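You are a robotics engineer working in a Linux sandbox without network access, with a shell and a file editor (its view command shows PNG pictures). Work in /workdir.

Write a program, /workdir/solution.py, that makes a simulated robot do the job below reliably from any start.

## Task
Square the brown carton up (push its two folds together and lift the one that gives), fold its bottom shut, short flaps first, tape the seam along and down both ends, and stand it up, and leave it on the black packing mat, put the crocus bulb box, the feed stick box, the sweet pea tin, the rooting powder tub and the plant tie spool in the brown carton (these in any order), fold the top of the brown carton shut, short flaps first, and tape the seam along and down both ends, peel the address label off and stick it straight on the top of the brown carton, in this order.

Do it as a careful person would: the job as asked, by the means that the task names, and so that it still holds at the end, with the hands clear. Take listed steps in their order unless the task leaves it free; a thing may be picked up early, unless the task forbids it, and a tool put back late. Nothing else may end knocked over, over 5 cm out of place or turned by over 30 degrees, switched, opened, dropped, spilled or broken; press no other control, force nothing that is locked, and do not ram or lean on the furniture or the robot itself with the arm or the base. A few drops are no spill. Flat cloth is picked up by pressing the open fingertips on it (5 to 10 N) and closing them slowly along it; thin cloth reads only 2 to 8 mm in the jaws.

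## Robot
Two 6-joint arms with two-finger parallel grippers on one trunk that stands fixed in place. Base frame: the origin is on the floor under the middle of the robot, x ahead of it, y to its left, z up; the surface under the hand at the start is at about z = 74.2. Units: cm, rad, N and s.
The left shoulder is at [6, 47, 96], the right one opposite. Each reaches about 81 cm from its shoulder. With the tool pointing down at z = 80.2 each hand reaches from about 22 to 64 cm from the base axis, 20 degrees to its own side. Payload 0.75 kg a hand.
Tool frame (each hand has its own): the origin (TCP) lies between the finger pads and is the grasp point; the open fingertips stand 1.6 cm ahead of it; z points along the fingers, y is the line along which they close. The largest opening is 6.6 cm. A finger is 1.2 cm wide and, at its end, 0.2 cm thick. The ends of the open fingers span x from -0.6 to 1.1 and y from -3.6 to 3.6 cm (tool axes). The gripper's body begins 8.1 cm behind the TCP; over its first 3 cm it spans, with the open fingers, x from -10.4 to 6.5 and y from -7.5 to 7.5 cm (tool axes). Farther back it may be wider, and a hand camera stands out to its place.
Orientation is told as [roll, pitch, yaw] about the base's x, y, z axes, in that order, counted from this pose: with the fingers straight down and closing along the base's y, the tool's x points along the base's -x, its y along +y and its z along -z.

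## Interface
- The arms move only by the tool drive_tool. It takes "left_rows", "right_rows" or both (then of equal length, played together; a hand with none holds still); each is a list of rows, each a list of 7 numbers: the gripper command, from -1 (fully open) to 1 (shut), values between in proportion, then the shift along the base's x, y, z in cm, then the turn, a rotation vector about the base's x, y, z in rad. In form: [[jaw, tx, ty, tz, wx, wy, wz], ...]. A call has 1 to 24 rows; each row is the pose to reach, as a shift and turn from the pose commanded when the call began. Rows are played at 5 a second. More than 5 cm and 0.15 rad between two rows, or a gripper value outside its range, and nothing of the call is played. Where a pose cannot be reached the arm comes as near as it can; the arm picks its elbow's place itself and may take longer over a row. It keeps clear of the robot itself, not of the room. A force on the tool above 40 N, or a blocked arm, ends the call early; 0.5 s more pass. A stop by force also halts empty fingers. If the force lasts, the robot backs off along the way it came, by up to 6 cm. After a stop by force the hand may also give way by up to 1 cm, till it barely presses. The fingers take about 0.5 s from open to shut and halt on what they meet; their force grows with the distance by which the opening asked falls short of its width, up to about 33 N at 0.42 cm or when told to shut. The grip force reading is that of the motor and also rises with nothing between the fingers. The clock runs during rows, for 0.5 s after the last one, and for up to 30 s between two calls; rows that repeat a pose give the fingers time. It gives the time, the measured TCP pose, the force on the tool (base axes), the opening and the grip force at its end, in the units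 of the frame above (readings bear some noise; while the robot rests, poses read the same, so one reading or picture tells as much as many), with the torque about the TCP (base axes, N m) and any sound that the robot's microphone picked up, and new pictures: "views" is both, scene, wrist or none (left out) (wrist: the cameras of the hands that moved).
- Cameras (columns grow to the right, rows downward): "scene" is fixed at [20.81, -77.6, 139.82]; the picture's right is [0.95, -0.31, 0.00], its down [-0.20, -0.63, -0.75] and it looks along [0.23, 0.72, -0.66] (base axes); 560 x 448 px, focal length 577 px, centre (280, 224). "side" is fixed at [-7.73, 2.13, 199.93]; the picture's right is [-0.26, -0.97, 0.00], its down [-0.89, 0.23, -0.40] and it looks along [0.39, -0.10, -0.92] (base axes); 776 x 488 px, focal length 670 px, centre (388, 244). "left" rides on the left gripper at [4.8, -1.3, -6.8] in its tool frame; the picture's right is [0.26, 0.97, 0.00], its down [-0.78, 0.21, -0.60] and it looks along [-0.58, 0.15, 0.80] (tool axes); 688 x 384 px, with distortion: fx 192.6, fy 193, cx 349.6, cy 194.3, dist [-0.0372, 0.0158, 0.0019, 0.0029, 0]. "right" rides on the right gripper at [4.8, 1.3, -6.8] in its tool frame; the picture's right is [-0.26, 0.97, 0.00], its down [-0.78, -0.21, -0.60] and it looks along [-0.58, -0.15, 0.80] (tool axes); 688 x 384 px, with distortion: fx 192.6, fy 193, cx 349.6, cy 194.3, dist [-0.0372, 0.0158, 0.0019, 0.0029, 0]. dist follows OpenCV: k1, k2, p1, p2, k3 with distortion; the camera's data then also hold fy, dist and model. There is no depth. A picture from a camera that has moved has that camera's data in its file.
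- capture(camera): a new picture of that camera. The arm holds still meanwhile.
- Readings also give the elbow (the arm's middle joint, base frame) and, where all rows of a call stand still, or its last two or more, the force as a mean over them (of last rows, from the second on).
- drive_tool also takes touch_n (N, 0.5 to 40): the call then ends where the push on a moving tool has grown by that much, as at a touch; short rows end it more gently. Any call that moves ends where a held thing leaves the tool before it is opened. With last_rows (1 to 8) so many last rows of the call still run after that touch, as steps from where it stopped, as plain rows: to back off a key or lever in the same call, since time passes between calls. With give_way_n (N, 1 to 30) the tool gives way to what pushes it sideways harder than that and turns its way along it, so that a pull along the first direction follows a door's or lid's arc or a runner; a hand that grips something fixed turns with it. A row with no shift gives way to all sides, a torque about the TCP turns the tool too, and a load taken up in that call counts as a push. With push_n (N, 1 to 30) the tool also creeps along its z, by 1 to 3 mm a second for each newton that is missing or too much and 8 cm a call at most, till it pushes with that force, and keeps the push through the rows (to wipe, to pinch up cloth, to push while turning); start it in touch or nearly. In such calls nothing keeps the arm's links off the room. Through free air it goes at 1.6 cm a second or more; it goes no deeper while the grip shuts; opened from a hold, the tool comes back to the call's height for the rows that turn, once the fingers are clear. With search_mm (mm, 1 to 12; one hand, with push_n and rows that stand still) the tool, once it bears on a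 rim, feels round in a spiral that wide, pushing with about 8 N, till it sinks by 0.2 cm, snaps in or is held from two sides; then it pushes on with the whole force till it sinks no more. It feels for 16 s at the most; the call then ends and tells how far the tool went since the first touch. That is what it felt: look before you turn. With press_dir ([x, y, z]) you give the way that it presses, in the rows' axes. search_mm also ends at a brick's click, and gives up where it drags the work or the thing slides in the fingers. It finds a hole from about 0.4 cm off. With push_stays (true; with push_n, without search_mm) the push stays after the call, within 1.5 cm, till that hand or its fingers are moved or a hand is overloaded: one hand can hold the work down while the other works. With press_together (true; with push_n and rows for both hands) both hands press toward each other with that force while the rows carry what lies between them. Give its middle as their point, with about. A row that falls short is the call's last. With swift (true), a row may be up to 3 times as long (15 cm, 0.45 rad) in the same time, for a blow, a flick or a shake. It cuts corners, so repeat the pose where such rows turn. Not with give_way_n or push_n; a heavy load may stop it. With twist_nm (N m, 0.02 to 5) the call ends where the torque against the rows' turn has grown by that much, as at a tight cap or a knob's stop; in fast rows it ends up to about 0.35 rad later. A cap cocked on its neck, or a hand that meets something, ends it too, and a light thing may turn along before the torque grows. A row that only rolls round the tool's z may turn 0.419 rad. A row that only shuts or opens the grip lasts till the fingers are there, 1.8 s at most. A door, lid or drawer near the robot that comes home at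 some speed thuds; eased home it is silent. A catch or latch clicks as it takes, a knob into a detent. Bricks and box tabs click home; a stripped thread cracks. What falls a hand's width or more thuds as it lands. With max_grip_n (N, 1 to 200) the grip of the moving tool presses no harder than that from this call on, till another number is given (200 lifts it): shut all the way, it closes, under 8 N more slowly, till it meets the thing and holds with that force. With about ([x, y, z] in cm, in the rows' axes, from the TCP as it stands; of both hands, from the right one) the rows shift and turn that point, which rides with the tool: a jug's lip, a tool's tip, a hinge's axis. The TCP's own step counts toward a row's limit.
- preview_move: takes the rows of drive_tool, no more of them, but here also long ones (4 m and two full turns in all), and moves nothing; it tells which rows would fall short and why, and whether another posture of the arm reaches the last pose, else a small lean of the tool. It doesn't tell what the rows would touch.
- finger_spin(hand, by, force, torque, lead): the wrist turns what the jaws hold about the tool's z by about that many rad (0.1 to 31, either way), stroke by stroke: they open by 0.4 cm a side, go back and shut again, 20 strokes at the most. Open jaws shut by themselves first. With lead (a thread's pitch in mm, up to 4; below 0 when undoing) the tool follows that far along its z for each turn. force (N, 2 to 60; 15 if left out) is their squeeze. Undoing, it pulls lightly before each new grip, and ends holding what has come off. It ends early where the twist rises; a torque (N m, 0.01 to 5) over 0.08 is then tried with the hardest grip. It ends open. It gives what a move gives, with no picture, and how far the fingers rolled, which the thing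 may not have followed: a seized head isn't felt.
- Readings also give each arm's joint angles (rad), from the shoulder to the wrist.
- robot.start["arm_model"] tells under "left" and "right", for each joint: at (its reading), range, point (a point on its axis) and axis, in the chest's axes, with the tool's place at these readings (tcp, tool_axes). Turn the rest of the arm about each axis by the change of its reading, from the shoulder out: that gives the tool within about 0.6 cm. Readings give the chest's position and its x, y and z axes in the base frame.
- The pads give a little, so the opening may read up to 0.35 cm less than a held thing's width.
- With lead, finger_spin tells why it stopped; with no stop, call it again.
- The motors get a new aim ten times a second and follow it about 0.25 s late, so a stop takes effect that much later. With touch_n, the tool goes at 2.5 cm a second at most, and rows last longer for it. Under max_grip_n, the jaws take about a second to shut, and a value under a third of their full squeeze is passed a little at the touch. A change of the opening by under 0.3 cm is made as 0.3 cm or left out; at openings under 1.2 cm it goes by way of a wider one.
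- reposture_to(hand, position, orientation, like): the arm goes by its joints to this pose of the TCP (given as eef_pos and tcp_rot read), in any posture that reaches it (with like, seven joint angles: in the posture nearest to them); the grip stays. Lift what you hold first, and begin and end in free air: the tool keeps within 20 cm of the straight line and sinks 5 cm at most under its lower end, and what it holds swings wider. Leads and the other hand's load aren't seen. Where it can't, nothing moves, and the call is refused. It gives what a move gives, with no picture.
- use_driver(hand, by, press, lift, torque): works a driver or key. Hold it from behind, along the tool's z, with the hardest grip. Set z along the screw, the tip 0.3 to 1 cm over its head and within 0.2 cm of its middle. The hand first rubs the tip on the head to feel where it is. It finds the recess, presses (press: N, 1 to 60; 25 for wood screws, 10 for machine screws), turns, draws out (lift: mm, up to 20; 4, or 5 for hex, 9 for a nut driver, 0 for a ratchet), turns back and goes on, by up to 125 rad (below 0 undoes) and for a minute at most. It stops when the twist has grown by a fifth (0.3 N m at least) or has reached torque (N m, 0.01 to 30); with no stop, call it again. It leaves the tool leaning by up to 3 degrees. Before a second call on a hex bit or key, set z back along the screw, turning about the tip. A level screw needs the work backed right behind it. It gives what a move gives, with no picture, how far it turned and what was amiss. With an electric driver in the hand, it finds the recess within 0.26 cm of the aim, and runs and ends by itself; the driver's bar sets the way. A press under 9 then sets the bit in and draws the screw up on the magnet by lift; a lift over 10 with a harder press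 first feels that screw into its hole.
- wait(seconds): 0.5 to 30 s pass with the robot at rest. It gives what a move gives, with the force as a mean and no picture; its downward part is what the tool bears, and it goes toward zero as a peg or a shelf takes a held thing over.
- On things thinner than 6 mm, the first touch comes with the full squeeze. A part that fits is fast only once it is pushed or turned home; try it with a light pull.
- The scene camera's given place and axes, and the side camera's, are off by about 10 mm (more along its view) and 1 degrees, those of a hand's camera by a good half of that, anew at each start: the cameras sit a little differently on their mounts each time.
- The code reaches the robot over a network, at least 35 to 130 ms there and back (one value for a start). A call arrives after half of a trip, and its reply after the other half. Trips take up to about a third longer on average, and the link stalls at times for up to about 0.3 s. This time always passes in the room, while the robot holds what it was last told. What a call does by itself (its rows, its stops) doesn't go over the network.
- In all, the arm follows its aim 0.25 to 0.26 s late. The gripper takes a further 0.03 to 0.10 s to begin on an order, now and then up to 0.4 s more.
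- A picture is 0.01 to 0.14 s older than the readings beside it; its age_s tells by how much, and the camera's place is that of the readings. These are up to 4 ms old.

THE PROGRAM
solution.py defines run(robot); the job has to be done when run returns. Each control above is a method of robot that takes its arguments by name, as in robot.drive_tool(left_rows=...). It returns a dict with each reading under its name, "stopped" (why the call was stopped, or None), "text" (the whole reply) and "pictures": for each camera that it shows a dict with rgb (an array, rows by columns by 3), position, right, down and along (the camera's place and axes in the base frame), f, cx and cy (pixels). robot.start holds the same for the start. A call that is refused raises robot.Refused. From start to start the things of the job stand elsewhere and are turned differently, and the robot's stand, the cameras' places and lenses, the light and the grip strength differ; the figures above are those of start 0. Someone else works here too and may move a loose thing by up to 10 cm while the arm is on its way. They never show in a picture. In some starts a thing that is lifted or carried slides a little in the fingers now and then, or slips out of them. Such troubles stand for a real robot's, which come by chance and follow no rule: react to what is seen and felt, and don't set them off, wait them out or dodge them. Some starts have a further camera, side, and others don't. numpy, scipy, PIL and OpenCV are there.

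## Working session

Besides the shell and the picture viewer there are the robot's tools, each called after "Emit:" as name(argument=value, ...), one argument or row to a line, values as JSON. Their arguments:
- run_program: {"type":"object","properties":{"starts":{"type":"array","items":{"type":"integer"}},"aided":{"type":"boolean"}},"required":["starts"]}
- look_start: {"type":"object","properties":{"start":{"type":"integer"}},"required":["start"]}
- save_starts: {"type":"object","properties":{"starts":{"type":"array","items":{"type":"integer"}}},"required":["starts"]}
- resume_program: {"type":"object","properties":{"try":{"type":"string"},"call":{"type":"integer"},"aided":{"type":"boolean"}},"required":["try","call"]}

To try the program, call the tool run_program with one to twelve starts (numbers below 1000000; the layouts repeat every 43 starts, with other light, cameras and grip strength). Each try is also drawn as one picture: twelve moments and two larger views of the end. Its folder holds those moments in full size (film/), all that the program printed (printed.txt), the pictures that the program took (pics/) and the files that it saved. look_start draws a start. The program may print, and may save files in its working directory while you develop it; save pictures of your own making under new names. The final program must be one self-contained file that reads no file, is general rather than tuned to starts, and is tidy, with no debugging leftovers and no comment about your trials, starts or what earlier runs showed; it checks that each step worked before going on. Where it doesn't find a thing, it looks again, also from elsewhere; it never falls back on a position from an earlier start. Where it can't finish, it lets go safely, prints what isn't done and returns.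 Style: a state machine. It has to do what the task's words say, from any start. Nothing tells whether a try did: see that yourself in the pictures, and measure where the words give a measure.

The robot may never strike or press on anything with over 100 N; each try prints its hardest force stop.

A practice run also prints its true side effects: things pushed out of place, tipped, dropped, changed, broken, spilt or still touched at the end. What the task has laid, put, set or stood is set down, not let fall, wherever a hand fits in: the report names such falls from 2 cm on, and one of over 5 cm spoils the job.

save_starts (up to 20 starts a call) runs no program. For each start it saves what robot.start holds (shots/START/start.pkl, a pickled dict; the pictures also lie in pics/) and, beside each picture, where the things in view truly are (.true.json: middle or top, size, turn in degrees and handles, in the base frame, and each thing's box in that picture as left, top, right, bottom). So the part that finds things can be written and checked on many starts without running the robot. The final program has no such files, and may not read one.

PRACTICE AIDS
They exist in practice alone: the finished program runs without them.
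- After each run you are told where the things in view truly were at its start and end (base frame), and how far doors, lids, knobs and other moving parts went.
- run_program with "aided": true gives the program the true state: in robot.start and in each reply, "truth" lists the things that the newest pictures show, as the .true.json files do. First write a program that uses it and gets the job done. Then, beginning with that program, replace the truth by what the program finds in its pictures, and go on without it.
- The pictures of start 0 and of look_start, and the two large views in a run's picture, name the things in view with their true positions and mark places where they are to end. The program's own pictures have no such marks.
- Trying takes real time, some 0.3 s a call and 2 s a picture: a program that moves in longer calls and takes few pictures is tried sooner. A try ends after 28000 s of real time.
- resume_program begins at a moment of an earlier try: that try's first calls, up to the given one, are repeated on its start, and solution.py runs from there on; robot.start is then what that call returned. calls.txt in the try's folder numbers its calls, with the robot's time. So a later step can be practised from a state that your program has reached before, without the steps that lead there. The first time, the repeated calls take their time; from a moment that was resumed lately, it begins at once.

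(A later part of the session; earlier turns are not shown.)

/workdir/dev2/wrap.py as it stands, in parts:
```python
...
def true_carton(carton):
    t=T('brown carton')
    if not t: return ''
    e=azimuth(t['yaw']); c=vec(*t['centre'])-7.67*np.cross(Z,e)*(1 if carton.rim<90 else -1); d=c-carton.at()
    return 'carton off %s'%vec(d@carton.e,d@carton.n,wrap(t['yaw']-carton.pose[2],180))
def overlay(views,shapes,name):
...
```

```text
truly, at the start (base frame, cm): brown carton middle [38.5, -14.5, 74.4], turned -90.0 degrees; black packing mat top [38.5, -22.0, 74.2], turned 90.0 degrees; crocus bulb box middle [27.1, 14.5, 76.0], turned 120.0 degrees; brown carton inside top [34.0, -14.5, 82.0], turned -90.0 degrees; feed stick box middle [40.0, 7.5, 75.2], turned -87.0 degrees; sweet pea tin middle [52.8, 9.1, 75.1], turned 77.0 degrees; rooting powder tub middle [57.0, 0.0, 76.0], turned -90.0 degrees; plant tie spool middle [47.7, 1.2, 76.2], turned 81.0 degrees; address label middle [61.5, -32.0, 81.5], turned -90.0 degrees; brown carton back top flap middle [47.4, -29.5, 75.3], turned to 0.0 degrees (shut 90.0, open 0.0); brown carton back wall middle [38.5, -29.5, 75.3], turned to 178.0 degrees (shut 90.0, open 0.0); red tape gun middle [42.9, -50.8, 76.9], turned 5.0 degrees; brown carton back bottom flap middle [29.6, -29.5, 75.3], turned to 0.0 degrees (shut 90.0, open 0.0); label feeder middle [64.1, -32.0, 77.7], turned -90.0 degrees; hanging planter middle [57.0, 26.0, 121.1], turned 90.0 degrees; brown carton front top flap middle [47.4, -14.5, 74.4], turned to 0.0 degrees (shut 90.0, open 0.0)
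truly, at the end (base frame, cm): brown carton middle [42.3, -18.5, 79.4], turned -165.0 degrees; address label middle [40.0, -11.4, 84.7], turned -75.0 degrees; brown carton right top flap middle [32.8, -13.0, 84.0], turned to 92.4 degrees (shut 90.0, open 0.0); brown carton front top flap middle [41.3, -14.9, 84.5], turned to 90.3 degrees (shut 90.0, open 0.0); brown carton back top flap middle [38.6, -7.6, 84.5], turned to 90.4 degrees (shut 90.0, open 0.0); brown carton right wall middle [29.1, -14.1, 79.4], turned to 87.4 degrees (shut 90.0, open 0.0); brown carton back wall middle [37.6, -3.9, 79.4], turned to 92.6 degrees (shut 90.0, open 0.0); brown carton left top flap middle [47.1, -9.4, 83.7], turned to 95.6 degrees (shut 90.0, open 0.0); brown carton left wall middle [50.7, -8.3, 79.4], turned to 87.4 degrees (shut 90.0, open 0.0); hanging planter middle [57.0, 26.0, 121.1], turned 90.0 degrees; red tape gun middle [42.7, -50.7, 76.9], turned 4.0 degrees; label feeder middle [64.1, -32.0, 77.7], turned -90.0 degrees
truly, parts that move: brown carton back top flap turns from 90 (shut) to 0 (open) degrees: 0 at the start, -74 to 90.4 on the way, 90.4 at the end; brown carton back wall turns from 90 (shut) to 0 (open) degrees: 178 at the start, 45 to 178 on the way, 92.6 at the end; brown carton back bottom flap turns from 90 (shut) to 0 (open) degrees: 0 at the start, -3.1 to 90.5 on the way, 90 at the end; brown carton front top flap turns from 90 (shut) to 0 (open) degrees: 0 at the start, -71.2 to 90.5 on the way, 90.3 at the end; brown carton front bottom flap turns from 90 (shut) to 0 (open) degrees: 0 at the start, 0 to 90.4 on the way, 90.3 at the end; brown carton left bottom flap turns from 90 (shut) to 0 (open) degrees: 0 at the start, 0 to 157.7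 on the way, 89.7 at the end; brown carton left wall turns from 90 (shut) to 0 (open) degrees: 2 at the start, 2 to 135 on the way, 87.4 at the end; brown carton left top flap turns from 90 (shut) to 0 (open) degrees: 0 at the start, -0.6 to 160.7 on the way, 95.6 at the end
pack: the feed stick box has moved
pack: the feed stick box has moved

start 136: the program ran to its end; ended at 1334 s after 744 calls; force stops 0; side effects: none; picture: runs/203_start136/film.png
truly, at the start (base frame, cm): brown carton middle [45.1, -8.2, 74.4], turned -96.0 degrees; black packing mat top [43.5, -17.0, 74.2], turned 90.0 degrees; crocus bulb box middle [34.0, 21.4, 76.0], turned -70.0 degrees; brown carton inside top [40.7, -7.8, 82.0], turned -96.0 degrees; feed stick box middle [44.7, 14.8, 75.2], turned 83.0 degrees; sweet pea tin middle [31.9, 10.6, 75.1], turned 169.0 degrees; rooting powder tub middle [60.3, 17.2, 76.0], turned -147.0 degrees; plant tie spool middle [60.0, -9.9, 76.1], turned -87.0 degrees; address label middle [66.2, -27.8, 81.5], turned -89.0 degrees; cream windowsill pot middle [46.0, -84.0, 79.0], turned -75.0 degrees; brown carton left bottom flap middle [37.0, -3.9, 75.0], turned to 0.0 degrees (shut 90.0, open 0.0); brown carton front bottom flap middle [36.3, -7.3, 74.4], turned to 0.0 degrees (shut 90.0, open 0.0); brown carton left wall middle [45.4, -4.7, 75.0], turned to 2.0 degrees (shut 90.0, open 0.0); brown carton left top flap middle [53.9, -5.5, 75.0], turned to 0.0 degrees (shut 90.0, open 0.0); slate windowsill pot middle [45.5, -98.0, 79.0], turned -75.0 degrees; hanging planter middle [62.0, 31.0, 121.1], turned 90.0 degrees
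truly, at the end (base frame, cm): brown carton middle [44.0, -13.4, 79.4], turned -165.0 degrees; black packing mat top [43.5, -17.0, 74.2], turned 90.0 degrees; address label middle [41.9, -6.3, 84.7], turned -76.0 degrees; brown carton right top flap middle [34.5, -7.9, 83.8], turned to 94.7 degrees (shut 90.0, open 0.0); brown carton front top flap middle [43.0, -9.7, 84.5], turned to 90.3 degrees (shut 90.0, open 0.0); brown carton back top flap middle [40.4, -2.5, 84.5], turned to 90.4 degrees (shut 90.0, open 0.0); brown carton right wall middle [30.9, -9.0, 79.4], turned to 87.4 degrees (shut 90.0, open 0.0); brown carton left top flap middle [48.9, -4.3, 83.7], turned to 96.5 degrees (shut 90.0, open 0.0); brown carton back wall middle [39.4, 1.2, 79.4], turned to 92.6 degrees (shut 90.0, open 0.0); hanging planter middle [62.0, 31.0, 121.1], turned 90.0 degrees; brown carton left wall middle [52.5, -3.2, 79.4], turned to 87.4 degrees (shut 90.0, open 0.0); red tape gun middle [45.4, -47.9, 76.9], turned -7.0 degrees; leaflet middle [77.9, 2.0, 87.3], turned -90.0 degrees; label feeder middle [68.8, -27.7, 77.7], turned -89.0 degrees
truly, parts that move: brown carton left bottom flap turns from 90 (shut) to 0 (open) degrees: 0 at the start, 0 to 163 on the way, 89.7 at the end; brown carton front bottom flap turns from 90 (shut) to 0 (open) degrees: 0 at the start, 0 to 90.5 on the way, 90.3 at the end; brown carton left wall turns from 90 (shut) to 0 (open) degrees: 2 at the start, 2 to 135 on the way, 87.4 at the end; brown carton left top flap turns from 90 (shut) to 0 (open) degrees: 0 at the start, -0.2 to 162.4 on the way, 96.5 at the end; brown carton back bottom flap turns from 90 (shut) to 0 (open) degrees: 0 at the start, -1.1 to 90.6 on the way, 90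 at the end; brown carton right bottom flap turns from 90 (shut) to 0 (open) degrees: -0 at the start, -0 to 162.1 on the way, 89.7 at the end; brown carton back wall turns from 90 (shut) to 0 (open) degrees: 178 at the start, 45 to 178 on the way, 92.6 at the end; brown carton right wall turns from 90 (shut) to 0 (open) degrees: 2 at the start, 2 to 135 on the way, 87.4 at the end
seal: the tape gun sits askew in the hand
pack: the crocus bulb box has moved

start 137: the program ran to its end; ended at 1290 s after 725 calls; force stops 0; side effects: none; picture: runs/203_start137/film.png
truly, at the start (base frame, cm): brown carton middle [43.5, 0.5, 74.4], turned -90.0 degrees; black packing mat top [43.5, -7.0, 74.2], turned 90.0 degrees; crocus bulb box middle [33.1, 24.5, 76.0], turned 45.0 degrees; brown carton inside top [39.0, 0.5, 82.0], turned -90.0 degrees; feed stick box middle [45.0, 22.5, 75.2], turned -87.0 degrees; sweet pea tin middle [62.1, 8.4, 75.1], turned -88.0 degrees; rooting powder tub middle [61.2, 18.4, 76.0], turned -54.0 degrees; plant tie spool middle [61.0, 26.7, 76.0], turned -120.0 degrees; address label middle [66.5, -17.0, 81.5], turned -90.0 degrees; hanging planter middle [62.0, 41.0, 121.1], turned 90.0 degrees; brown carton back bottom flap middle [34.6, -14.5, 75.3], turned to 0.0 degrees (shut 90.0, open 0.0); brown carton front bottom flap middle [34.6, 0.5, 74.4], turned to 0.0 degrees (shut 90.0, open 0.0); brown carton left bottom flap middle [35.0, 4.0, 75.0], turned to 0.0 degrees (shut 90.0, open 0.0); brown carton back wall middle [43.5, -14.5, 75.3], turned to 178.0 degrees (shut 90.0, open 0.0); brown carton left wall middle [43.5, 4.0, 75.0], turned to 2.0 degrees (shut 90.0, open 0.0); brown carton back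 top flap middle [52.4, -14.5, 75.3], turned to 0.0 degrees (shut 90.0, open 0.0)
truly, at the end (base frame, cm): brown carton middle [34.2, -15.4, 79.4], turned 131.0 degrees; rooting powder tub middle [37.2, -11.9, 80.9], turned 166.0 degrees; address label middle [66.5, -17.0, 81.5], turned -90.0 degrees; hanging planter middle [62.0, 41.0, 121.1], turned 90.0 degrees; brown carton front top flap middle [36.5, -13.4, 86.8], turned to 53.3 degrees (shut 90.0, open 0.0); cream windowsill pot middle [46.0, -74.0, 79.0], turned -75.0 degrees; brown carton left top flap middle [44.5, -15.8, 83.8], turned to 94.8 degrees (shut 90.0, open 0.0); brown carton left wall middle [47.1, -18.5, 79.4], turned to 87.4 degrees (shut 90.0, open 0.0); tube plug middle [54.6, 64.4, 74.7], turned -90.0 degrees
truly, parts that move: brown carton back bottom flap turns from 90 (shut) to 0 (open) degrees: 0 at the start, -1.8 to 90.5 on the way, 90 at the end; brown carton front bottom flap turns from 90 (shut) to 0 (open) degrees: 0 at the start, 0 to 90.5 on the way, 90 at the end; brown carton left bottom flap turns from 90 (shut) to 0 (open) degrees: 0 at the start, 0 to 160.4 on the way, 89.7 at the end; brown carton back wall turns from 90 (shut) to 0 (open) degrees: 178 at the start, 45 to 178 on the way, 92.6 at the end; brown carton left wall turns from 90 (shut) to 0 (open) degrees: 2 at the start, 2 to 135 on the way, 87.4 at the end; brown carton back top flap turns from 90 (shut) to 0 (open) degrees: 0 at the start, -70.1 to 90.4 on the way, 53.3 at the end; brown carton left top flap turns from 90 (shut) to 0 (open) degrees: 0 at the start, -0.6 to 159.2 on the way, 94.8 at the end; brown carton right bottom flap turns from 90 (shut) to 0 (open) degrees: -0 at the start,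 -0 to 161.5 on the way, 89.7 at the end
put_gun_away: an arm was stopped (stopped in row 5 (right hand): the held thing left the tool; the commanded pose is now the measured one)
seal: the right arm cannot reach [ 69. -47.  97.]
seal: the right arm cannot reach [ 69. -47.  93.]
seal: the right arm cannot reach [ 69. -47.  93.]
seal: the right arm cannot reach [ 69. -47.  93.]
seal: the right arm cannot reach [ 69. -47.  93.]
seal: the right arm cannot reach [ 69. -47.  93.]
seal: the right arm cannot reach [ 69. -47.  93.]
seal: the right arm cannot reach [ 69. -47.  93.]
Not done: seal and all after it (it did not work in 8 tries).

start 138: the program ran to its end; ended at 1169 s after 684 calls; force stops 0; side effects: none; picture: runs/203_start138/film.png
truly, at the start (base frame, cm): brown carton middle [43.5, 0.5, 74.4], turned -90.0 degrees; black packing mat top [43.5, -7.0, 74.2], turned 90.0 degrees; crocus bulb box middle [34.0, 24.7, 76.0], turned 116.0 degrees; brown carton inside top [39.0, 0.5, 82.0], turned -90.0 degrees; feed stick box middle [46.3, 31.3, 75.2], turned -90.0 degrees; sweet pea tin middle [55.9, 26.1, 75.1], turned -70.0 degrees; rooting powder tub middle [63.9, 21.2, 76.0], turned -90.0 degrees; plant tie spool middle [64.1, 12.9, 76.0], turned -165.0 degrees; address label middle [66.5, -17.0, 81.5], turned -90.0 degrees; brown carton back bottom flap middle [34.6, -14.5, 75.3], turned to 0.0 degrees (shut 90.0, open 0.0); brown carton back wall middle [43.5, -14.5, 75.3], turned to 178.0 degrees (shut 90.0, open 0.0); brown carton front bottom flap middle [34.6, 0.5, 74.4], turned to 0.0 degrees (shut 90.0, open 0.0); brown carton left bottom flap middle [35.0, 4.0, 75.0], turned to 0.0 degrees (shut 90.0, open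 0.0); brown carton left wall middle [43.5, 4.0, 75.0], turned to 2.0 degrees (shut 90.0, open 0.0); brown carton back top flap middle [52.4, -14.5, 75.3], turned to 0.0 degrees (shut 90.0, open 0.0); brown carton front top flap middle [52.4, 0.5, 74.4], turned to 0.0 degrees (shut 90.0, open 0.0)
truly, at the end (base frame, cm): brown carton middle [44.9, -3.0, 79.4], turned -164.0 degrees; black packing mat top [43.5, -7.0, 74.2], turned 90.0 degrees; address label middle [42.6, 3.9, 84.7], turned -75.0 degrees; brown carton right top flap middle [35.4, 2.4, 83.9], turned to 93.8 degrees (shut 90.0, open 0.0); brown carton front top flap middle [43.9, 0.6, 84.5], turned to 90.3 degrees (shut 90.0, open 0.0); brown carton back top flap middle [41.2, 7.9, 84.5], turned to 90.3 degrees (shut 90.0, open 0.0); brown carton right wall middle [31.7, 1.3, 79.4], turned to 87.4 degrees (shut 90.0, open 0.0); brown carton left top flap middle [49.7, 6.1, 83.9], turned to 93.1 degrees (shut 90.0, open 0.0); brown carton back wall middle [40.1, 11.6, 79.4], turned to 92.6 degrees (shut 90.0, open 0.0); hanging planter middle [62.0, 41.0, 121.1], turned 90.0 degrees; brown carton left wall middle [53.3, 7.3, 79.4], turned to 87.4 degrees (shut 90.0, open 0.0); red tape gun middle [47.6, -35.3, 76.9], turned 5.0 degrees; label feeder middle [69.1, -17.0, 77.7], turned -90.0 degrees; leaflet middle [77.9, 12.0, 87.3], turned -90.0 degrees
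truly, parts that move: brown carton back bottom flap turns from 90 (shut) to 0 (open) degrees: 0 at the start, -2.5 to 90.4 on the way, 90 at the end; brown carton back wall turns from 90 (shut) to 0 (open) degrees: 178 at the start, 45 to 178 on the way, 92.6 at the end; brown carton front bottom flap turns from 90 (shut) to 0 (open) degrees: 0 at the start, 0 to 90.4 on the way, 90 at the end; brown carton left bottom flap turns from 90 (shut) to 0 (open) degrees: 0 at the start, 0 to 156.5 on the way, 89.7 at the end; brown carton left wall turns from 90 (shut) to 0 (open) degrees: 2 at the start, 2 to 135 on the way, 87.4 at the end; brown carton back top flap turns from 90 (shut) to 0 (open) degrees: 0 at the start, -71.8 to 90.4 on the way, 90.3 at the end; brown carton front top flap turns from 90 (shut) to 0 (open) degrees: 0 at the start, -69.7 to 90.4 on the way, 90.3 at the end; brown carton left top flap turns from 90 (shut) to 0 (open) degrees: 0 at the start, -0.6 to 156.9 on the way, 93.1 at the end
pack: an arm was stopped (stopped in row 8 (right hand): the held thing left the tool; the commanded pose is now the measured one)
pack: the sweet pea tin has moved
seal: a long flap seems to have sprung up

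start 139: the program ran to its end; ended at 3045 s after 1692 calls; force stops 0; side effects: none; picture: runs/203_start139/film.png
truly, at the start (base frame, cm): brown carton middle [38.5, -9.5, 74.4], turned -90.0 degrees; black packing mat top [38.5, -17.0, 74.2], turned 90.0 degrees; crocus bulb box middle [31.0, 12.0, 76.0], turned -87.0 degrees; brown carton inside top [34.0, -9.5, 82.0], turned -90.0 degrees; feed stick box middle [40.1, 20.9, 75.2], turned 173.0 degrees; sweet pea tin middle [49.3, 7.8, 75.2], turned 139.0 degrees; rooting powder tub middle [39.4, 11.2, 76.0], turned -33.0 degrees; plant tie spool middle [58.2, 9.9, 76.0], turned 96.0 degrees; address label middle [61.5, -27.0, 81.5], turned -90.0 degrees; brown carton front bottom flap middle [29.6, -9.5, 74.4], turned to 0.0 degrees (shut 90.0, open 0.0); brown carton left bottom flap middle [30.0, -6.0, 75.0], turned to 0.0 degrees (shut 90.0, open 0.0); brown carton left wall middle [38.5, -6.0, 75.0], turned to 2.0 degrees (shut 90.0, open 0.0); brown carton back bottom flap middle [29.6, -24.5, 75.3], turned to 0.0 degrees (shut 90.0, open 0.0); brown carton back wall middle [38.5, -24.5, 75.3], turned to 178.0 degrees (shut 90.0, open 0.0); brown carton left top flap middle [47.0, -6.0, 75.0], turned to 0.0 degrees (shut 90.0, open 0.0); brown carton front top flap middle [47.4, -9.5, 74.4], turned to 0.0 degrees (shut 90.0, open 0.0)
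truly, at the end (base frame, cm): brown carton middle [32.3, -15.3, 79.4], turned 128.0 degrees; address label middle [61.5, -27.0, 81.5], turned -90.0 degrees; hanging planter middle [57.0, 31.0, 121.1], turned 90.0 degrees; red tape gun middle [43.6, -46.3, 76.9], turned 1.0 degrees; tube plug middle [49.6, 54.4, 74.7], turned -90.0 degrees; brown carton left top flap middle [42.6, -16.1, 83.9], turned to 93.8 degrees (shut 90.0, open 0.0); brown carton front top flap middle [35.3, -12.9, 84.5], turned to 90.3 degrees (shut 90.0, open 0.0); brown carton left wall middle [45.1, -19.0, 79.4], turned to 87.4 degrees (shut 90.0, open 0.0); cream windowsill pot middle [41.0, -84.0, 79.0], turned -75.0 degrees; short herb planter middle [62.0, 58.5, 85.1], turned -90.0 degrees
truly, parts that move: brown carton front bottom flap turns from 90 (shut) to 0 (open) degrees: 0 at the start, 0 to 90.4 on the way, 90 at the end; brown carton left bottom flap turns from 90 (shut) to 0 (open) degrees: 0 at the start, 0 to 160.9 on the way, 89.7 at the end; brown carton left wall turns from 90 (shut) to 0 (open) degrees: 2 at the start, 2 to 135 on the way, 87.4 at the end; brown carton back bottom flap turns from 90 (shut) to 0 (open) degrees: 0 at the start, -1.6 to 90.4 on the way, 90 at the end; brown carton back wall turns from 90 (shut) to 0 (open) degrees: 178 at the start, 45 to 178 on the way, 92.6 at the end; brown carton left top flap turns from 90 (shut) to 0 (open) degrees: 0 at the start, -0.4 to 158.9 on the way, 93.8 at the end; brown carton front top flap turns from 90 (shut) to 0 (open) degrees: 0 at the start, -72 to 90.4 on the way, 90.3 at the end; brown carton back top flap turns from 90 (shut) to 0 (open) degrees: 0 at the start, -74.4 to 90.4 on the way, 90.3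 at the end
seal: the tape does not stick to an end wall
seal: the tape does not stick to an end wall
seal: the tape does not stick to an end wall
seal: the tape does not stick to an end wall
seal: the tape does not stick to an end wall
seal: the tape does not stick to an end wall
pack: an arm was stopped (stopped in row 3 (left hand): the held thing left the tool; the commanded pose is now the measured one)
seal: the tape does not catch
seal: the tape does not stick to an end wall
seal: the tape is not cut in one piece
seal: the tape is not cut in one piece
seal: the tape does not stick to an end wall
seal: the tape gun has slid in the hand
seal: the tape gun sits askew in the hand
seal: the tape is not cut in one piece
Not done: seal and all after it (it did not work in 8 tries).
```

```bash
cd /workdir; ls runs/203_start137 runs/203_start137/film; ls runs/203_start137/pics | grep -v json | tr '\n' ' ' | cut -c1-3000; echo; sed -n 1,5p runs/203_start137/calls.txt | cut -c1-300; grep -n "held thing" runs/203_start137/calls.txt | cut -c1-200
```

```text
runs/203_start137:
calls.txt
film
film.png
pics
printed.txt
solution.py

runs/203_start137/film:
00_0s.png
01_97s.png
02_148s.png
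03_263s.png
04_405s.png
05_571s.png
06_696s.png
07_875s.png
08_965s.png
09_1129s.png
10_1211s.png
11_1290s.png
000_left.png 000_right.png 000_scene.png 000_side.png 004_left.png 005_right.png 008_left.png 009_right.png 011_left.png 012_right.png 015_left.png 016_right.png 018_left.png 019_right.png 022_left.png 023_right.png 025_left.png 026_right.png 029_left.png 030_right.png 031_scene.png 032_side.png 036_left.png 053_left.png 074_left.png 075_right.png 076_scene.png 077_side.png 122_left.png 123_right.png 124_scene.png 125_side.png 138_left.png 139_right.png 140_scene.png 141_side.png 153_left.png 154_right.png 155_scene.png 156_side.png 168_left.png 169_right.png 170_scene.png 171_side.png 182_right.png 183_scene.png 184_side.png 188_right.png 203_left.png 221_left.png 258_left.png 259_right.png 260_scene.png 261_side.png 263_left.png 264_right.png 265_scene.png 266_side.png 277_left.png 278_right.png 279_scene.png 280_side.png 288_left.png 289_right.png 290_scene.png 291_side.png 302_left.png 303_right.png 304_scene.png 305_side.png 308_left.png 324_left.png 325_right.png 326_scene.png 327_side.png 330_right.png 347_left.png 362_left.png 363_right.png 364_scene.png 365_side.png 368_right.png 384_left.png 397_left.png 398_right.png 399_scene.png 400_side.png 403_right.png 422_left.png 436_left.png 437_right.png 438_scene.png 439_side.png 442_right.png 461_left.png 476_left.png 477_right.png 478_scene.png 479_side.png 482_right.png 497_left.png 498_right.png 499_scene.png 500_side.png 510_left.png 511_right.png 512_scene.png 513_side.png 523_left.png 524_right.png 525_scene.png 526_side.png 536_right.png 537_scene.png 538_side.png 542_right.png 543_scene.png 556_left.png 557_right.png 558_scene.png 559_side.png 569_right.png 570_scene.png 571_side.png 586_left.png 587_right.png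 588_scene.png 589_side.png 599_right.png 600_scene.png 601_side.png 616_left.png 617_right.png 618_scene.png 619_side.png 629_right.png 630_scene.png 631_side.png 646_left.png 647_right.png 648_scene.png 649_side.png 659_right.png 660_scene.png 661_side.png 676_left.png 677_right.png 678_scene.png 679_side.png 689_right.png 690_scene.png 691_side.png 706_left.png 707_right.png 708_scene.png 709_side.png 719_right.png 720_scene.png 721_side.png 736_left.png 737_right.png 738_scene.png 739_side.png 749_right.png 750_scene.png 751_side.png 

1 0.8 s reposture_to
2 1.6 s reposture_to
3 3.8 s drive_tool
4 3.8 s capture
5 3.9 s capture
```

View /workdir/runs/203_start137/film.png

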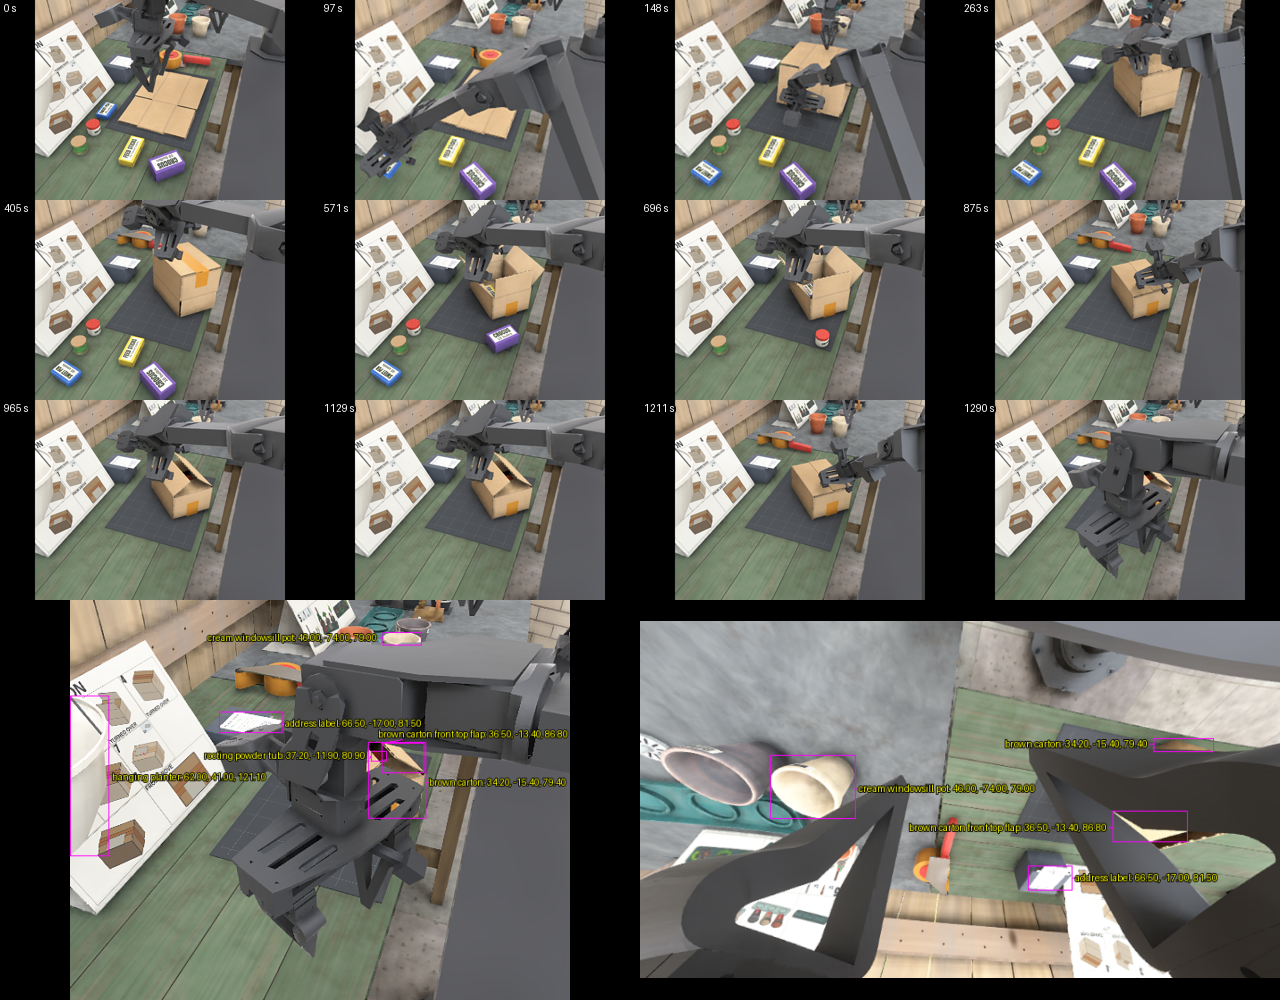

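```bash
cd /workdir; sed -n 225,258p runs/203_start137/calls.txt | tr '\n' ';'; echo; ls runs/203_start139/pics | grep -v json | tr '\n' ' ' | cut -c1-1500
```

```text
225 404.6 s drive_tool;226 404.6 s capture;227 404.7 s capture;228 404.8 s capture;229 404.8 s capture;230 407.2 s drive_tool;231 407.3 s capture;232 407.4 s capture;233 407.5 s capture;234 407.5 s capture;235 412.9 s drive_tool;236 413.7 s drive_tool;237 414.5 s drive_tool;238 417.1 s drive_tool;239 422.5 s drive_tool;240 427.3 s drive_tool;241 431.3 s drive_tool;242 434.0 s drive_tool;243 437.9 s drive_tool;244 438.0 s capture;245 438.1 s capture;246 438.1 s capture;247 438.2 s capture;248 444.4 s drive_tool;249 445.2 s drive_tool;250 446.0 s drive_tool;251 449.5 s drive_tool;252 452.0 s wait;253 454.2 s drive_tool;254 458.9 s drive_tool;255 458.9 s capture;256 459.0 s capture;257 459.1 s capture;258 459.1 s capture;
000_left.png 000_right.png 000_scene.png 000_side.png 004_left.png 005_right.png 008_left.png 009_right.png 011_left.png 012_right.png 015_left.png 016_right.png 018_left.png 019_right.png 022_left.png 023_right.png 025_left.png 026_right.png 029_left.png 030_right.png 031_scene.png 032_side.png 036_left.png 056_left.png 057_right.png 058_scene.png 059_side.png 1012_left.png 1013_right.png 1014_scene.png 1015_side.png 1018_right.png 1036_left.png 1051_left.png 1052_right.png 1053_scene.png 1054_side.png 1057_right.png 106_left.png 1073_left.png 1074_right.png 1075_scene.png 1076_side.png 107_right.png 1086_left.png 1087_right.png 1088_scene.png 1089_side.png 108_scene.png 1099_left.png 109_side.png 1100_right.png 1101_scene.png 1102_side.png 1112_right.png 1113_scene.png 1114_side.png 1118_right.png 1131_left.png 1164_right.png 1171_left.png 1172_right.png 1173_scene.png 1174_side.png 1184_right.png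 1185_scene.png 1186_side.png 1190_right.png 1203_left.png 1223_left.png 1254_right.png 125_left.png 1261_left.png 1262_right.png 1263_scene.png 1264_side.png 126_right.png 1274_right.png 1275_scene.png 1276_side.png 127_scene.png 1280_right.png 128_side.png 1291_left.png 1316_left.png 1353_right.png 1360_left.png 1361_right.png 1362_scene.png 1363_side.png 1373_right.png 1374_scene.png 1375_side.png 1379_right.png 1391_left.png 140_left.png 1416_left.png 141_right.png 142_scene.png 143_side.png 1452_right.png 1459_left.png 1460_right.png 1461_scene.png 1462_side.png 1472_right.png
```

View /workdir/runs/203_start139/film.png

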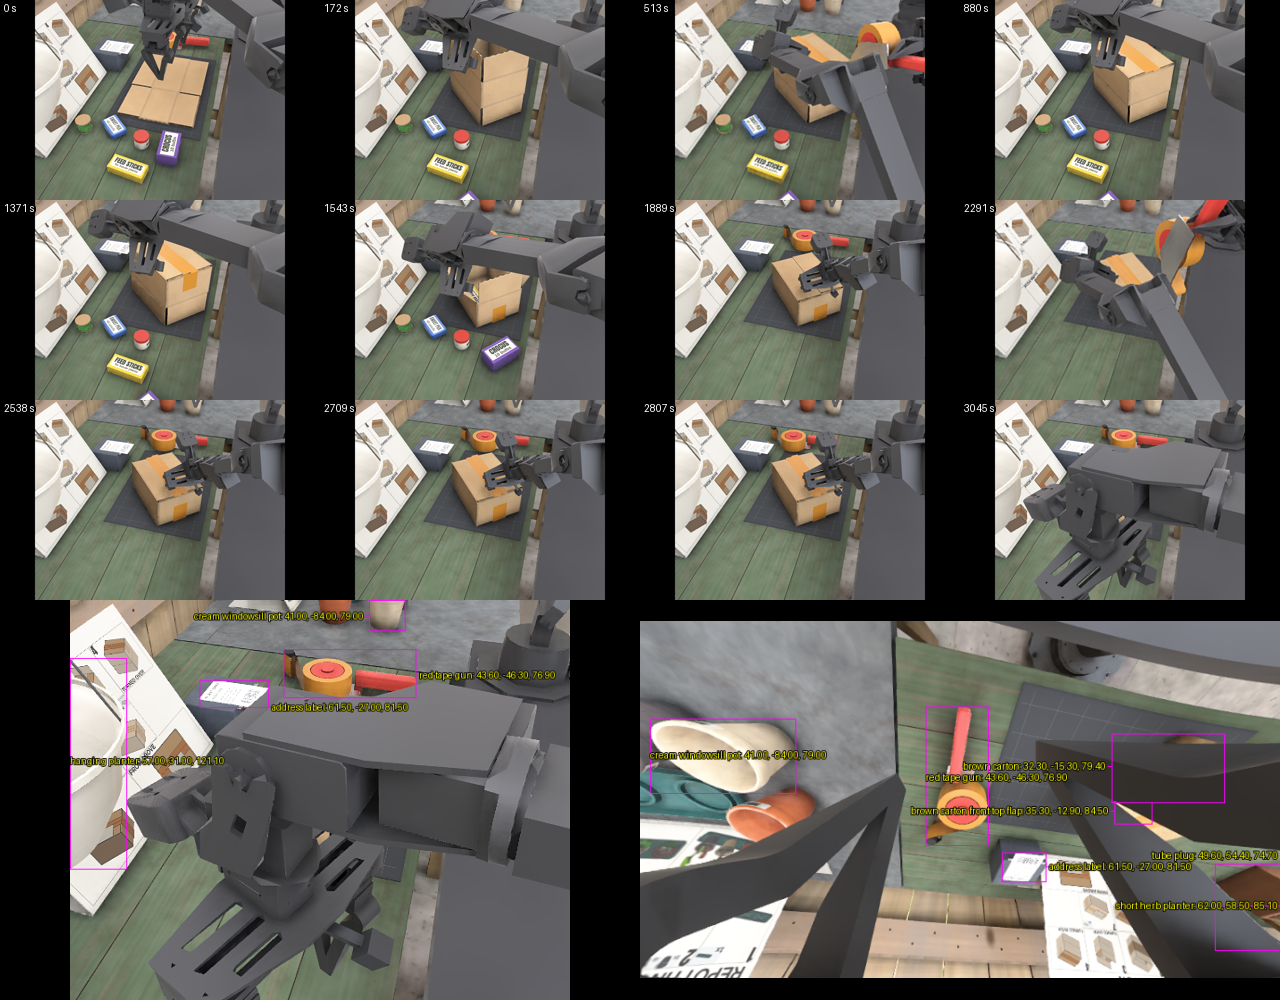

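```bash
cd /workdir; echo "TRIES=2" > tmp/two.py; ./mk QUIET=0 SIDE=1 ARMS=r STOP=check_tape tmp/look.py tmp/two.py
```

```text
(no output)
```

Emit:
run_program(
  starts=[137,139],
  aided=true,
)

```text
start 137: the program ran to its end; ended at 497 s after 312 calls; force stops 0; side effects: none; picture: runs/204_start137/film.png
truly, at the start (base frame, cm): brown carton middle [43.5, 0.5, 74.4], turned -90.0 degrees; black packing mat top [43.5, -7.0, 74.2], turned 90.0 degrees; crocus bulb box middle [33.1, 24.5, 76.0], turned 45.0 degrees; brown carton inside top [39.0, 0.5, 82.0], turned -90.0 degrees; feed stick box middle [45.0, 22.5, 75.2], turned -87.0 degrees; sweet pea tin middle [62.1, 8.4, 75.1], turned -88.0 degrees; rooting powder tub middle [61.2, 18.4, 76.0], turned -54.0 degrees; plant tie spool middle [61.0, 26.7, 76.0], turned -120.0 degrees; address label middle [66.5, -17.0, 81.5], turned -90.0 degrees; hanging planter middle [62.0, 41.0, 121.1], turned 90.0 degrees; brown carton back bottom flap middle [34.6, -14.5, 75.3], turned to 0.0 degrees (shut 90.0, open 0.0); brown carton front bottom flap middle [34.6, 0.5, 74.4], turned to 0.0 degrees (shut 90.0, open 0.0); brown carton left bottom flap middle [35.0, 4.0, 75.0], turned to 0.0 degrees (shut 90.0, open 0.0); brown carton back wall middle [43.5, -14.5, 75.3], turned to 178.0 degrees (shut 90.0, open 0.0); brown carton left wall middle [43.5, 4.0, 75.0], turned to 2.0 degrees (shut 90.0, open 0.0); brown carton back top flap middle [52.4, -14.5, 75.3], turned to 0.0 degrees (shut 90.0, open 0.0)
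truly, at the end (base frame, cm): brown carton middle [44.2, -6.0, 86.8], turned 137.0 degrees; black packing mat top [43.5, -7.0, 74.2], turned 90.0 degrees; crocus bulb box middle [33.7, 30.4, 76.0], turned -30.0 degrees; brown carton inside top [38.9, -11.6, 91.3], turned 137.0 degrees; feed stick box middle [45.0, 22.5, 75.2], turned -87.0 degrees; sweet pea tin middle [51.9, 33.4, 75.1], turned -17.0 degrees; rooting powder tub middle [61.2, 18.4, 76.0], turned -54.0 degrees; plant tie spool middle [61.0, 26.7, 76.0], turned -120.0 degrees; address label middle [66.5, -17.0, 81.5], turned -90.0 degrees; brown carton front bottom flap middle [41.6, -8.8, 91.9], turned to 90.4 degrees (shut 90.0, open 0.0); brown carton right bottom flap middle [33.2, -6.4, 91.2], turned to 94.8 degrees (shut 90.0, open 0.0); brown carton left bottom flap middle [44.2, -16.3, 91.3], turned to 93.3 degrees (shut 90.0, open 0.0); brown carton back bottom flap middle [35.8, -13.9, 91.9], turned to 90.2 degrees (shut 90.0, open 0.0); brown carton right wall middle [30.6, -3.7, 86.8], turned to 87.4 degrees (shut 90.0, open 0.0); brown carton left wall middle [46.8, -19.1, 86.8], turned to 87.4 degrees (shut 90.0, open 0.0); brown carton back wall middle [33.2, -16.7, 86.8], turned to 92.6 degrees (shut 90.0, open 0.0)
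truly, parts that move: brown carton back bottom flap turns from 90 (shut) to 0 (open) degrees: 0 at the start, -2 to 90.5 on the way, 90.2 at the end; brown carton front bottom flap turns from 90 (shut) to 0 (open) degrees: 0 at the start, 0 to 90.4 on the way, 90.4 at the end; brown carton left bottom flap turns from 90 (shut) to 0 (open) degrees: 0 at the start, 0 to 156.6 on the way, 93.3 at the end; brown carton back wall turns from 90 (shut) to 0 (open) degrees: 178 at the start, 45 to 178 on the way, 92.6 at the end; brown carton left wall turns from 90 (shut) to 0 (open) degrees: 2 at the start, 2 to 135 on the way, 87.4 at the end; brown carton back top flap turns from 90 (shut) to 0 (open) degrees: 0 at the start, -0.1 to 4.7 on the way, 4.6 at the end; brown carton left top flap turns from 90 (shut) to 0 (open) degrees: 0 at the start, 0 to 0 on the way, 0 at the end; brown carton right bottom flap turns from 90 (shut) to 0 (open) degrees: -0 at the start, -0 to 158.9 on the way, 94.8 at the end
18:20:07 seal: the tape gun sits askew in the hand
 end #312 t497 real 359

start 139: the program ran to its end; ended at 573 s after 379 calls; force stops 0; side effects: none; picture: runs/204_start139/film.png
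truly, at the start (base frame, cm): brown carton middle [38.5, -9.5, 74.4], turned -90.0 degrees; black packing mat top [38.5, -17.0, 74.2], turned 90.0 degrees; crocus bulb box middle [31.0, 12.0, 76.0], turned -87.0 degrees; brown carton inside top [34.0, -9.5, 82.0], turned -90.0 degrees; feed stick box middle [40.1, 20.9, 75.2], turned 173.0 degrees; sweet pea tin middle [49.3, 7.8, 75.2], turned 139.0 degrees; rooting powder tub middle [39.4, 11.2, 76.0], turned -33.0 degrees; plant tie spool middle [58.2, 9.9, 76.0], turned 96.0 degrees; address label middle [61.5, -27.0, 81.5], turned -90.0 degrees; brown carton front bottom flap middle [29.6, -9.5, 74.4], turned to 0.0 degrees (shut 90.0, open 0.0); brown carton left bottom flap middle [30.0, -6.0, 75.0], turned to 0.0 degrees (shut 90.0, open 0.0); brown carton left wall middle [38.5, -6.0, 75.0], turned to 2.0 degrees (shut 90.0, open 0.0); brown carton back bottom flap middle [29.6, -24.5, 75.3], turned to 0.0 degrees (shut 90.0, open 0.0); brown carton back wall middle [38.5, -24.5, 75.3], turned to 178.0 degrees (shut 90.0, open 0.0); brown carton left top flap middle [47.0, -6.0, 75.0], turned to 0.0 degrees (shut 90.0, open 0.0); brown carton front top flap middle [47.4, -9.5, 74.4], turned to 0.0 degrees (shut 90.0, open 0.0)
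truly, at the end (base frame, cm): brown carton middle [41.6, -6.4, 86.8], turned 135.0 degrees; black packing mat top [38.5, -17.0, 74.2], turned 90.0 degrees; crocus bulb box middle [29.8, 31.8, 76.0], turned -33.0 degrees; brown carton inside top [36.2, -11.8, 91.3], turned 135.0 degrees; feed stick box middle [40.1, 20.9, 75.2], turned 173.0 degrees; sweet pea tin middle [49.3, 7.8, 75.2], turned 139.0 degrees; rooting powder tub middle [39.4, 11.2, 76.0], turned -33.0 degrees; plant tie spool middle [58.2, 9.9, 76.0], turned 96.0 degrees; address label middle [61.5, -27.0, 81.5], turned -90.0 degrees; brown carton front bottom flap middle [38.9, -9.1, 91.9], turned to 90.4 degrees (shut 90.0, open 0.0); brown carton left bottom flap middle [41.3, -16.7, 91.3], turned to 93.9 degrees (shut 90.0, open 0.0); brown carton back bottom flap middle [33.0, -14.1, 91.9], turned to 90.2 degrees (shut 90.0, open 0.0); brown carton right bottom flap middle [30.6, -6.5, 91.2], turned to 94.2 degrees (shut 90.0, open 0.0); brown carton left wall middle [43.8, -19.5, 86.8], turned to 87.5 degrees (shut 90.0, open 0.0); brown carton right wall middle [28.1, -3.7, 86.8], turned to 87.5 degrees (shut 90.0, open 0.0); brown carton back wall middle [30.3, -16.8, 86.8], turned to 92.5 degrees (shut 90.0, open 0.0)
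truly, parts that move: brown carton front bottom flap turns from 90 (shut) to 0 (open) degrees: 0 at the start, 0 to 90.4 on the way, 90.4 at the end; brown carton left bottom flap turns from 90 (shut) to 0 (open) degrees: 0 at the start, 0 to 159.5 on the way, 93.9 at the end; brown carton left wall turns from 90 (shut) to 0 (open) degrees: 2 at the start, 2 to 135 on the way, 87.5 at the end; brown carton back bottom flap turns from 90 (shut) to 0 (open) degrees: 0 at the start, -1.5 to 90.5 on the way, 90.2 at the end; brown carton back wall turns from 90 (shut) to 0 (open) degrees: 178 at the start, 45 to 178 on the way, 92.5 at the end; brown carton left top flap turns from 90 (shut) to 0 (open) degrees: 0 at the start, 0 to 0 on the way, 0 at the end; brown carton front top flap turns from 90 (shut) to 0 (open) degrees: 0 at the start, -0.3 to 4.6 on the way, 1.4 at the end; brown carton back top flap turns from 90 (shut) to 0 (open) degrees: 0 at the start, -1.5 to 8 on the way, 0.6 at the end
18:20:07 make_room: an arm was stopped (stopped in row 3 (left hand): the held thing left the tool; the commanded pose is now the measured one)
 seal: the tape does not stick to an end wall
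 end #379 t573 real 439
```

```bash
cd /workdir; sed -n '/ seal$/,$p' runs/204_start139/log.txt | cut -c1-135 | grep -v "^  #.*heard rip$" | sed -E 's/carton off//; s/ +/ /g'
```

```text
== #147 t242 r169 seal
 #150 MOVED brown carton by [-0.8 -1. 0. -1. 0. ] in seal>fold_long_flaps
#150 right down r[-0.4 -0.4 -0.4] F[-1 1 13] w6.5 _[41.5 -7.1 86.8] y133 t90 bbf90 bw92 fbf1 ftf1 lbf94 lw87 rbf94 rw87
#151 down r[-0.4 -0.4 -0.4] F[ 1 1 13] w6.5 _[41.5 -7. 86.8] y133 t90 bbf90 bw92 fbf90 ftf1 lbf94 lw87 rbf94 rw87
#155 held r[-0.2 -0.1 -0.5] F[4 5 0] w6.6 _[41.5 -7.1 86.8] y133 t90 bbf90 bw92 fbf90 lbf94 lw87 rbf94 rtf0 rw87
#159 see carton [ 35.8 -12. -47.4 1.3 90. 90. 75. 90. ] q1.6 moved 0.3 [ 0.3 -0.1 0.4]_[41.5 -7.1 86.8] y133 t90 
#163 see tape gun [ 57.3 -49.9 4.8] q1.7 moved 0.2 None
#168 gun r[ 0.3 -0.1 0.1] F[-4 1 4] w2.3 _[41.5 -7.1 86.8] y133 t90 bbf90 bw92 fbf90 lbf94 rbf94 rtf0 rw87
#174 up r[-0.3 -0. -0.8] F[ 0 -1 -8] w2.2 _[41.5 -7. 86.8] y133 t90 bbf90 bw92 fbf90 lbf94 rbf94 rtf0 rw87
#174 inhand h[-5.2 -0.1 -1.2] c[ 4.1 -1.7 -1. ] lean 0.1 w2.19 roll 10.5
#177 looked 0.5 x-0.8z-0.9 h[-5.3 -0.2 -1.2] c[ 4.1 -1.7 -0.9] lean 0.0 w2.19
#lags 12.699999999999996 [-2 -2 -2 1 3]
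#190 [12.2 -0. -3.4] rel [ 12.4 -0.1 -3.5 -50.8 -2.3] F [ 3 2 -5] w2.19 [-0.6 -0.1 0.4]
#193 [12.1 0. -3.4] rel [ 12.4 -0.1 -3.5 -50.8 -2.3] F [ 5 2 -6] w2.19 [-0.6 -0.1 0.4]
#196 [12.1 -0. -3.3] rel [ 12.3 0.1 -3.4 -51.1 -2.7] F [ 5 2 -6] w2.19 [-0.6 -0.1 0.4]
#199 [11.9 -0.1 -3.3] rel [ 12.3 -0.2 -3.8 -50.1 -1.9] F [ 4 2 -6] w2.20 [-0.6 -0.1 0.4]
#202 [11.6 -0.1 0.6] rel [ 12.3 -0.1 -0.6 -48.3 -1.5] F [ 4 -1 -10] w2.24 [-0.6 -0.1 0.4]
#205 [11.3 -0. 0.6] rel [ 12.4 -0. -1.3 -46.6 -1.6] F [ 3 0 -11] w2.30 [-0.6 0. 0.4]
#208 [11.9 0. 0.4] rel [ 13. 0. -1.4 -45.6 -2. ] F [-1 0 -8] w2.30 [-0.6 0. 0.4]
#211 [10.9 -0.1 3.1] rel [ 11.4 1.5 2.3 -10.4 -5.1] F [ 3 7 -6] w2.19 [-0.6 0. 0.4]
#212 looked 5.3 x-0.0z-0.9 h[-4.9 -0.1 -1.6] c[ 4.4 -1.8 -0.6] lean 5.0 w2.19
#216 [ 9.6 -0. 1.6] rel [ 9.1 -0.5 1.4 -13.2 0.5] F [1 0 6] w2.22 [-0.6 0. 0.4]
#219 [ 3.4 -0.1 1.5] rel [ 2.5 -0.5 1.4 -9.8 0.4] F [2 4 6] w2.26 [-0.6 0. 0.4]
 #222 heard rrrip
#224 [-9. 0.3 1.8] rel [-8. -0.5 1.4 24.4 1.2] F [ 5 -3 3] w2.19 [-0.6 0.2 0.4]
#226 tilt -50 70 70 r[0.2 0.3 0.1] F[ 1 -5 4] w2.2 _[41.7 -6.8 86.8] y133 t90 bbf90 bw92 fbf90 lbf94 lw87 rbf94 rw87
#229 [-14.8 -0.1 -0.6] rel [-13.6 -1.3 -0.7 68.9 4.9] F [ 7 -5 -3] w2.19 [-0.6 0.3 0.4]
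#229 inhand h[-5.1 -0.3 -1. ] c[ 4.3 -1.9 -0.6] lean 1.2 w2.19
#lags 13.399999999999995 [-3 -3 -3 -1 1 3]
#240 [-11.9 -0.2 -4.1] rel [-12.8 -1.4 -4.9 68.2 4.6] F [-3 1 0] w2.24 [0.9 0.3 0.4]
#243 [-11.6 -0.1 -4.1] rel [-12.9 -1.4 -5.8 65.7 5. ] F [-3 -1 0] w2.30 [0.9 0.3 0.4]
#246 [-11.3 -0. -4. ] rel [-12.9 -1.2 -6. 64.5 5. ] F [-4 0 0] w2.32 [0.9 0.3 0.4]
seal: the tape does not stick to an end wall
 #251 heard snap
#260 see tape gun [ 56.9 -50.2 5.6] q1.7 moved 0.4 None
#270 see carton [ 35.9 -11.9 -46.7 1.8 90. 90. 54.8 92. ] q1.6 moved 0.7 [ 0.3 0. -0.3]_[41.7 -6.9 86.8] y133 t90 
#273 right down r[-0.1 -0.4 -0.3] F[-2 -1 16] w6.6 _[42. -6.6 86.8] y133 t90 bbf90 bw92 fbf90 ftf4 lbf94 lw87 rbf94 rw87
#274 down r[ 0. -0.4 -0.4] F[ 0 0 14] w6.6 _[42. -6.6 86.8] y133 t90 bbf90 btf-1 bw92 fbf90 lbf94 lw87 rbf94 rw87
#278 held r[ 0.2 -0.1 -0.5] F[ 0 0 -3] w6.6 _[41.8 -6.8 86.8] y133 t90 bbf90 bw92 fbf90 lbf93 lw87 rbf94 rtf0 rw87
#282 see carton [ 35.9 -11.9 -46.7 1.9 90. 90. 71.6 90. ] q1.7 moved 1.9 [ 0.3 0.1 -0.3]_[41.8 -6.8 86.8] y133 t90 
#286 see tape gun [ 56.9 -50.2 5.4] q1.7 moved 0.1 None
#291 gun r[-0.5 -0. -0.2] F[0 1 0] w2.1 _[41.8 -6.8 86.8] y133 t90 bbf90 bw92 fbf90 lbf93 rbf94 rtf0 rw87
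#297 up r[-0.1 0.1 -0.6] F[ 0 1 -9] w1.8 _[41.8 -6.8 86.8] y133 t90 bbf90 bw92 fbf90 lbf93 rbf94 rtf0 rw87
#297 inhand h[-4.5 -0.2 -2.1] c[ 4.9 -1.7 -2.3] lean -2.3 w1.84 roll 10.5
#300 looked -2.4 x-0.2z-2.0 h[-4.5 -0.3 -2.1] c[ 4.9 -1.8 -2.2] lean -2.5 w1.84
#lags 12.399999999999995 [ 0 -1 -1 1 4 7]
#314 [12.5 -0.1 -3. ] rel [ 12.3 0.7 -3.4 -50.1 -4.8] F [ 4 3 -5] w1.82 [-0.3 0.1 -0.3]
#317 [12.4 -0.1 -3. ] rel [ 12.3 0.5 -3.4 -50.5 -4.9] F [ 7 4 -6] w1.82 [-0.3 0.1 -0.3]
#320 [12. -0. 1.2] rel [ 12.1 0.6 0.3 -49.8 -4.5] F [ 5 1 -9] w1.86 [-0.3 0.1 -0.3]
#323 [11.1 0. 1.3] rel [ 10.9 -2.1 1. -52. 3.7] F [ 2 1 -9] w1.84 [-0.4 0.1 1.7]
#326 [12. -0.1 1. ] rel [ 12.1 -2.4 0.6 -50.6 3.3] F [ 0 -1 -8] w1.81 [-0.4 0.1 1.7]
#329 [10.8 -0. 3.1] rel [ 11.1 -2. 2.7 -10.9 4.3] F [ 5 7 -5] w1.81 [-0.4 0.1 1.7]
#330 looked -8.6 x0.0z-2.3 h[-4.6 -0.2 -1.7] c[ 4.7 -1.9 -2.7] lean -7.3 w1.81
#334 [9.6 0. 1.8] rel [ 9.9 0.2 1.5 -10.3 -1.7] F [2 1 6] w1.82 [-0.4 0.1 1.7]
 #335 heard rrip
#337 [ 3.3 -0.2 1.7] rel [ 3.6 -0.1 1.4 -5.5 -0.6] F [3 5 4] w1.82 [-0.4 0.1 1.7]
 #340 heard rrrip
#342 [-9.1 0.1 1.8] rel [-8.1 0.6 1.4 24. -1. ] F [ 4 -4 4] w1.81 [-0.5 0.2 1.7]
#344 tilt -50 70 70 r[-0. 0.2 0.1] F[ 0 -5 4] w1.8 _[41.6 -6.4 86.8] y135 t90 bbf90 bw92 fbf90 lbf93 lw87 rbf94 rw87
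#347 [-14.8 0.1 -0.6] rel [-13.9 0.8 -0.8 68.2 1.3] F [ 6 -5 -3] w1.81 [-0.5 0.2 1.7]
#347 inhand h[-4.4 -0.5 -1.4] c[ 4.9 -1.9 -2.6] lean -9.0 w1.81
#lags 13.399999999999995 [-2 -1 -2 0 2 5]
#358 [-12.1 -0.1 -4. ] rel [-12.8 0.3 -4.6 68.8 1.3] F [-5 1 -1] w1.84 [1. 0.2 1.7]
#361 [-12.2 -0.2 -4.4] rel [-12.9 0.5 -5. 67.7 0.9] F [ 1 0 -2] w1.84 [1. 0.2 1.7]
 #362 heard snap
#365 [-21.8 0.1 4.1] rel [-23.1 1. 3.6 21.2 -0. ] F [-1 0 -8] w1.82 [1. 0.2 1.7]
== #365 t538 r417 put_gun_away
#377 see tape gun [ 57.7 -51.2 3.2] q1.5 moved 1.3 None
end #379 t573 real 439
```

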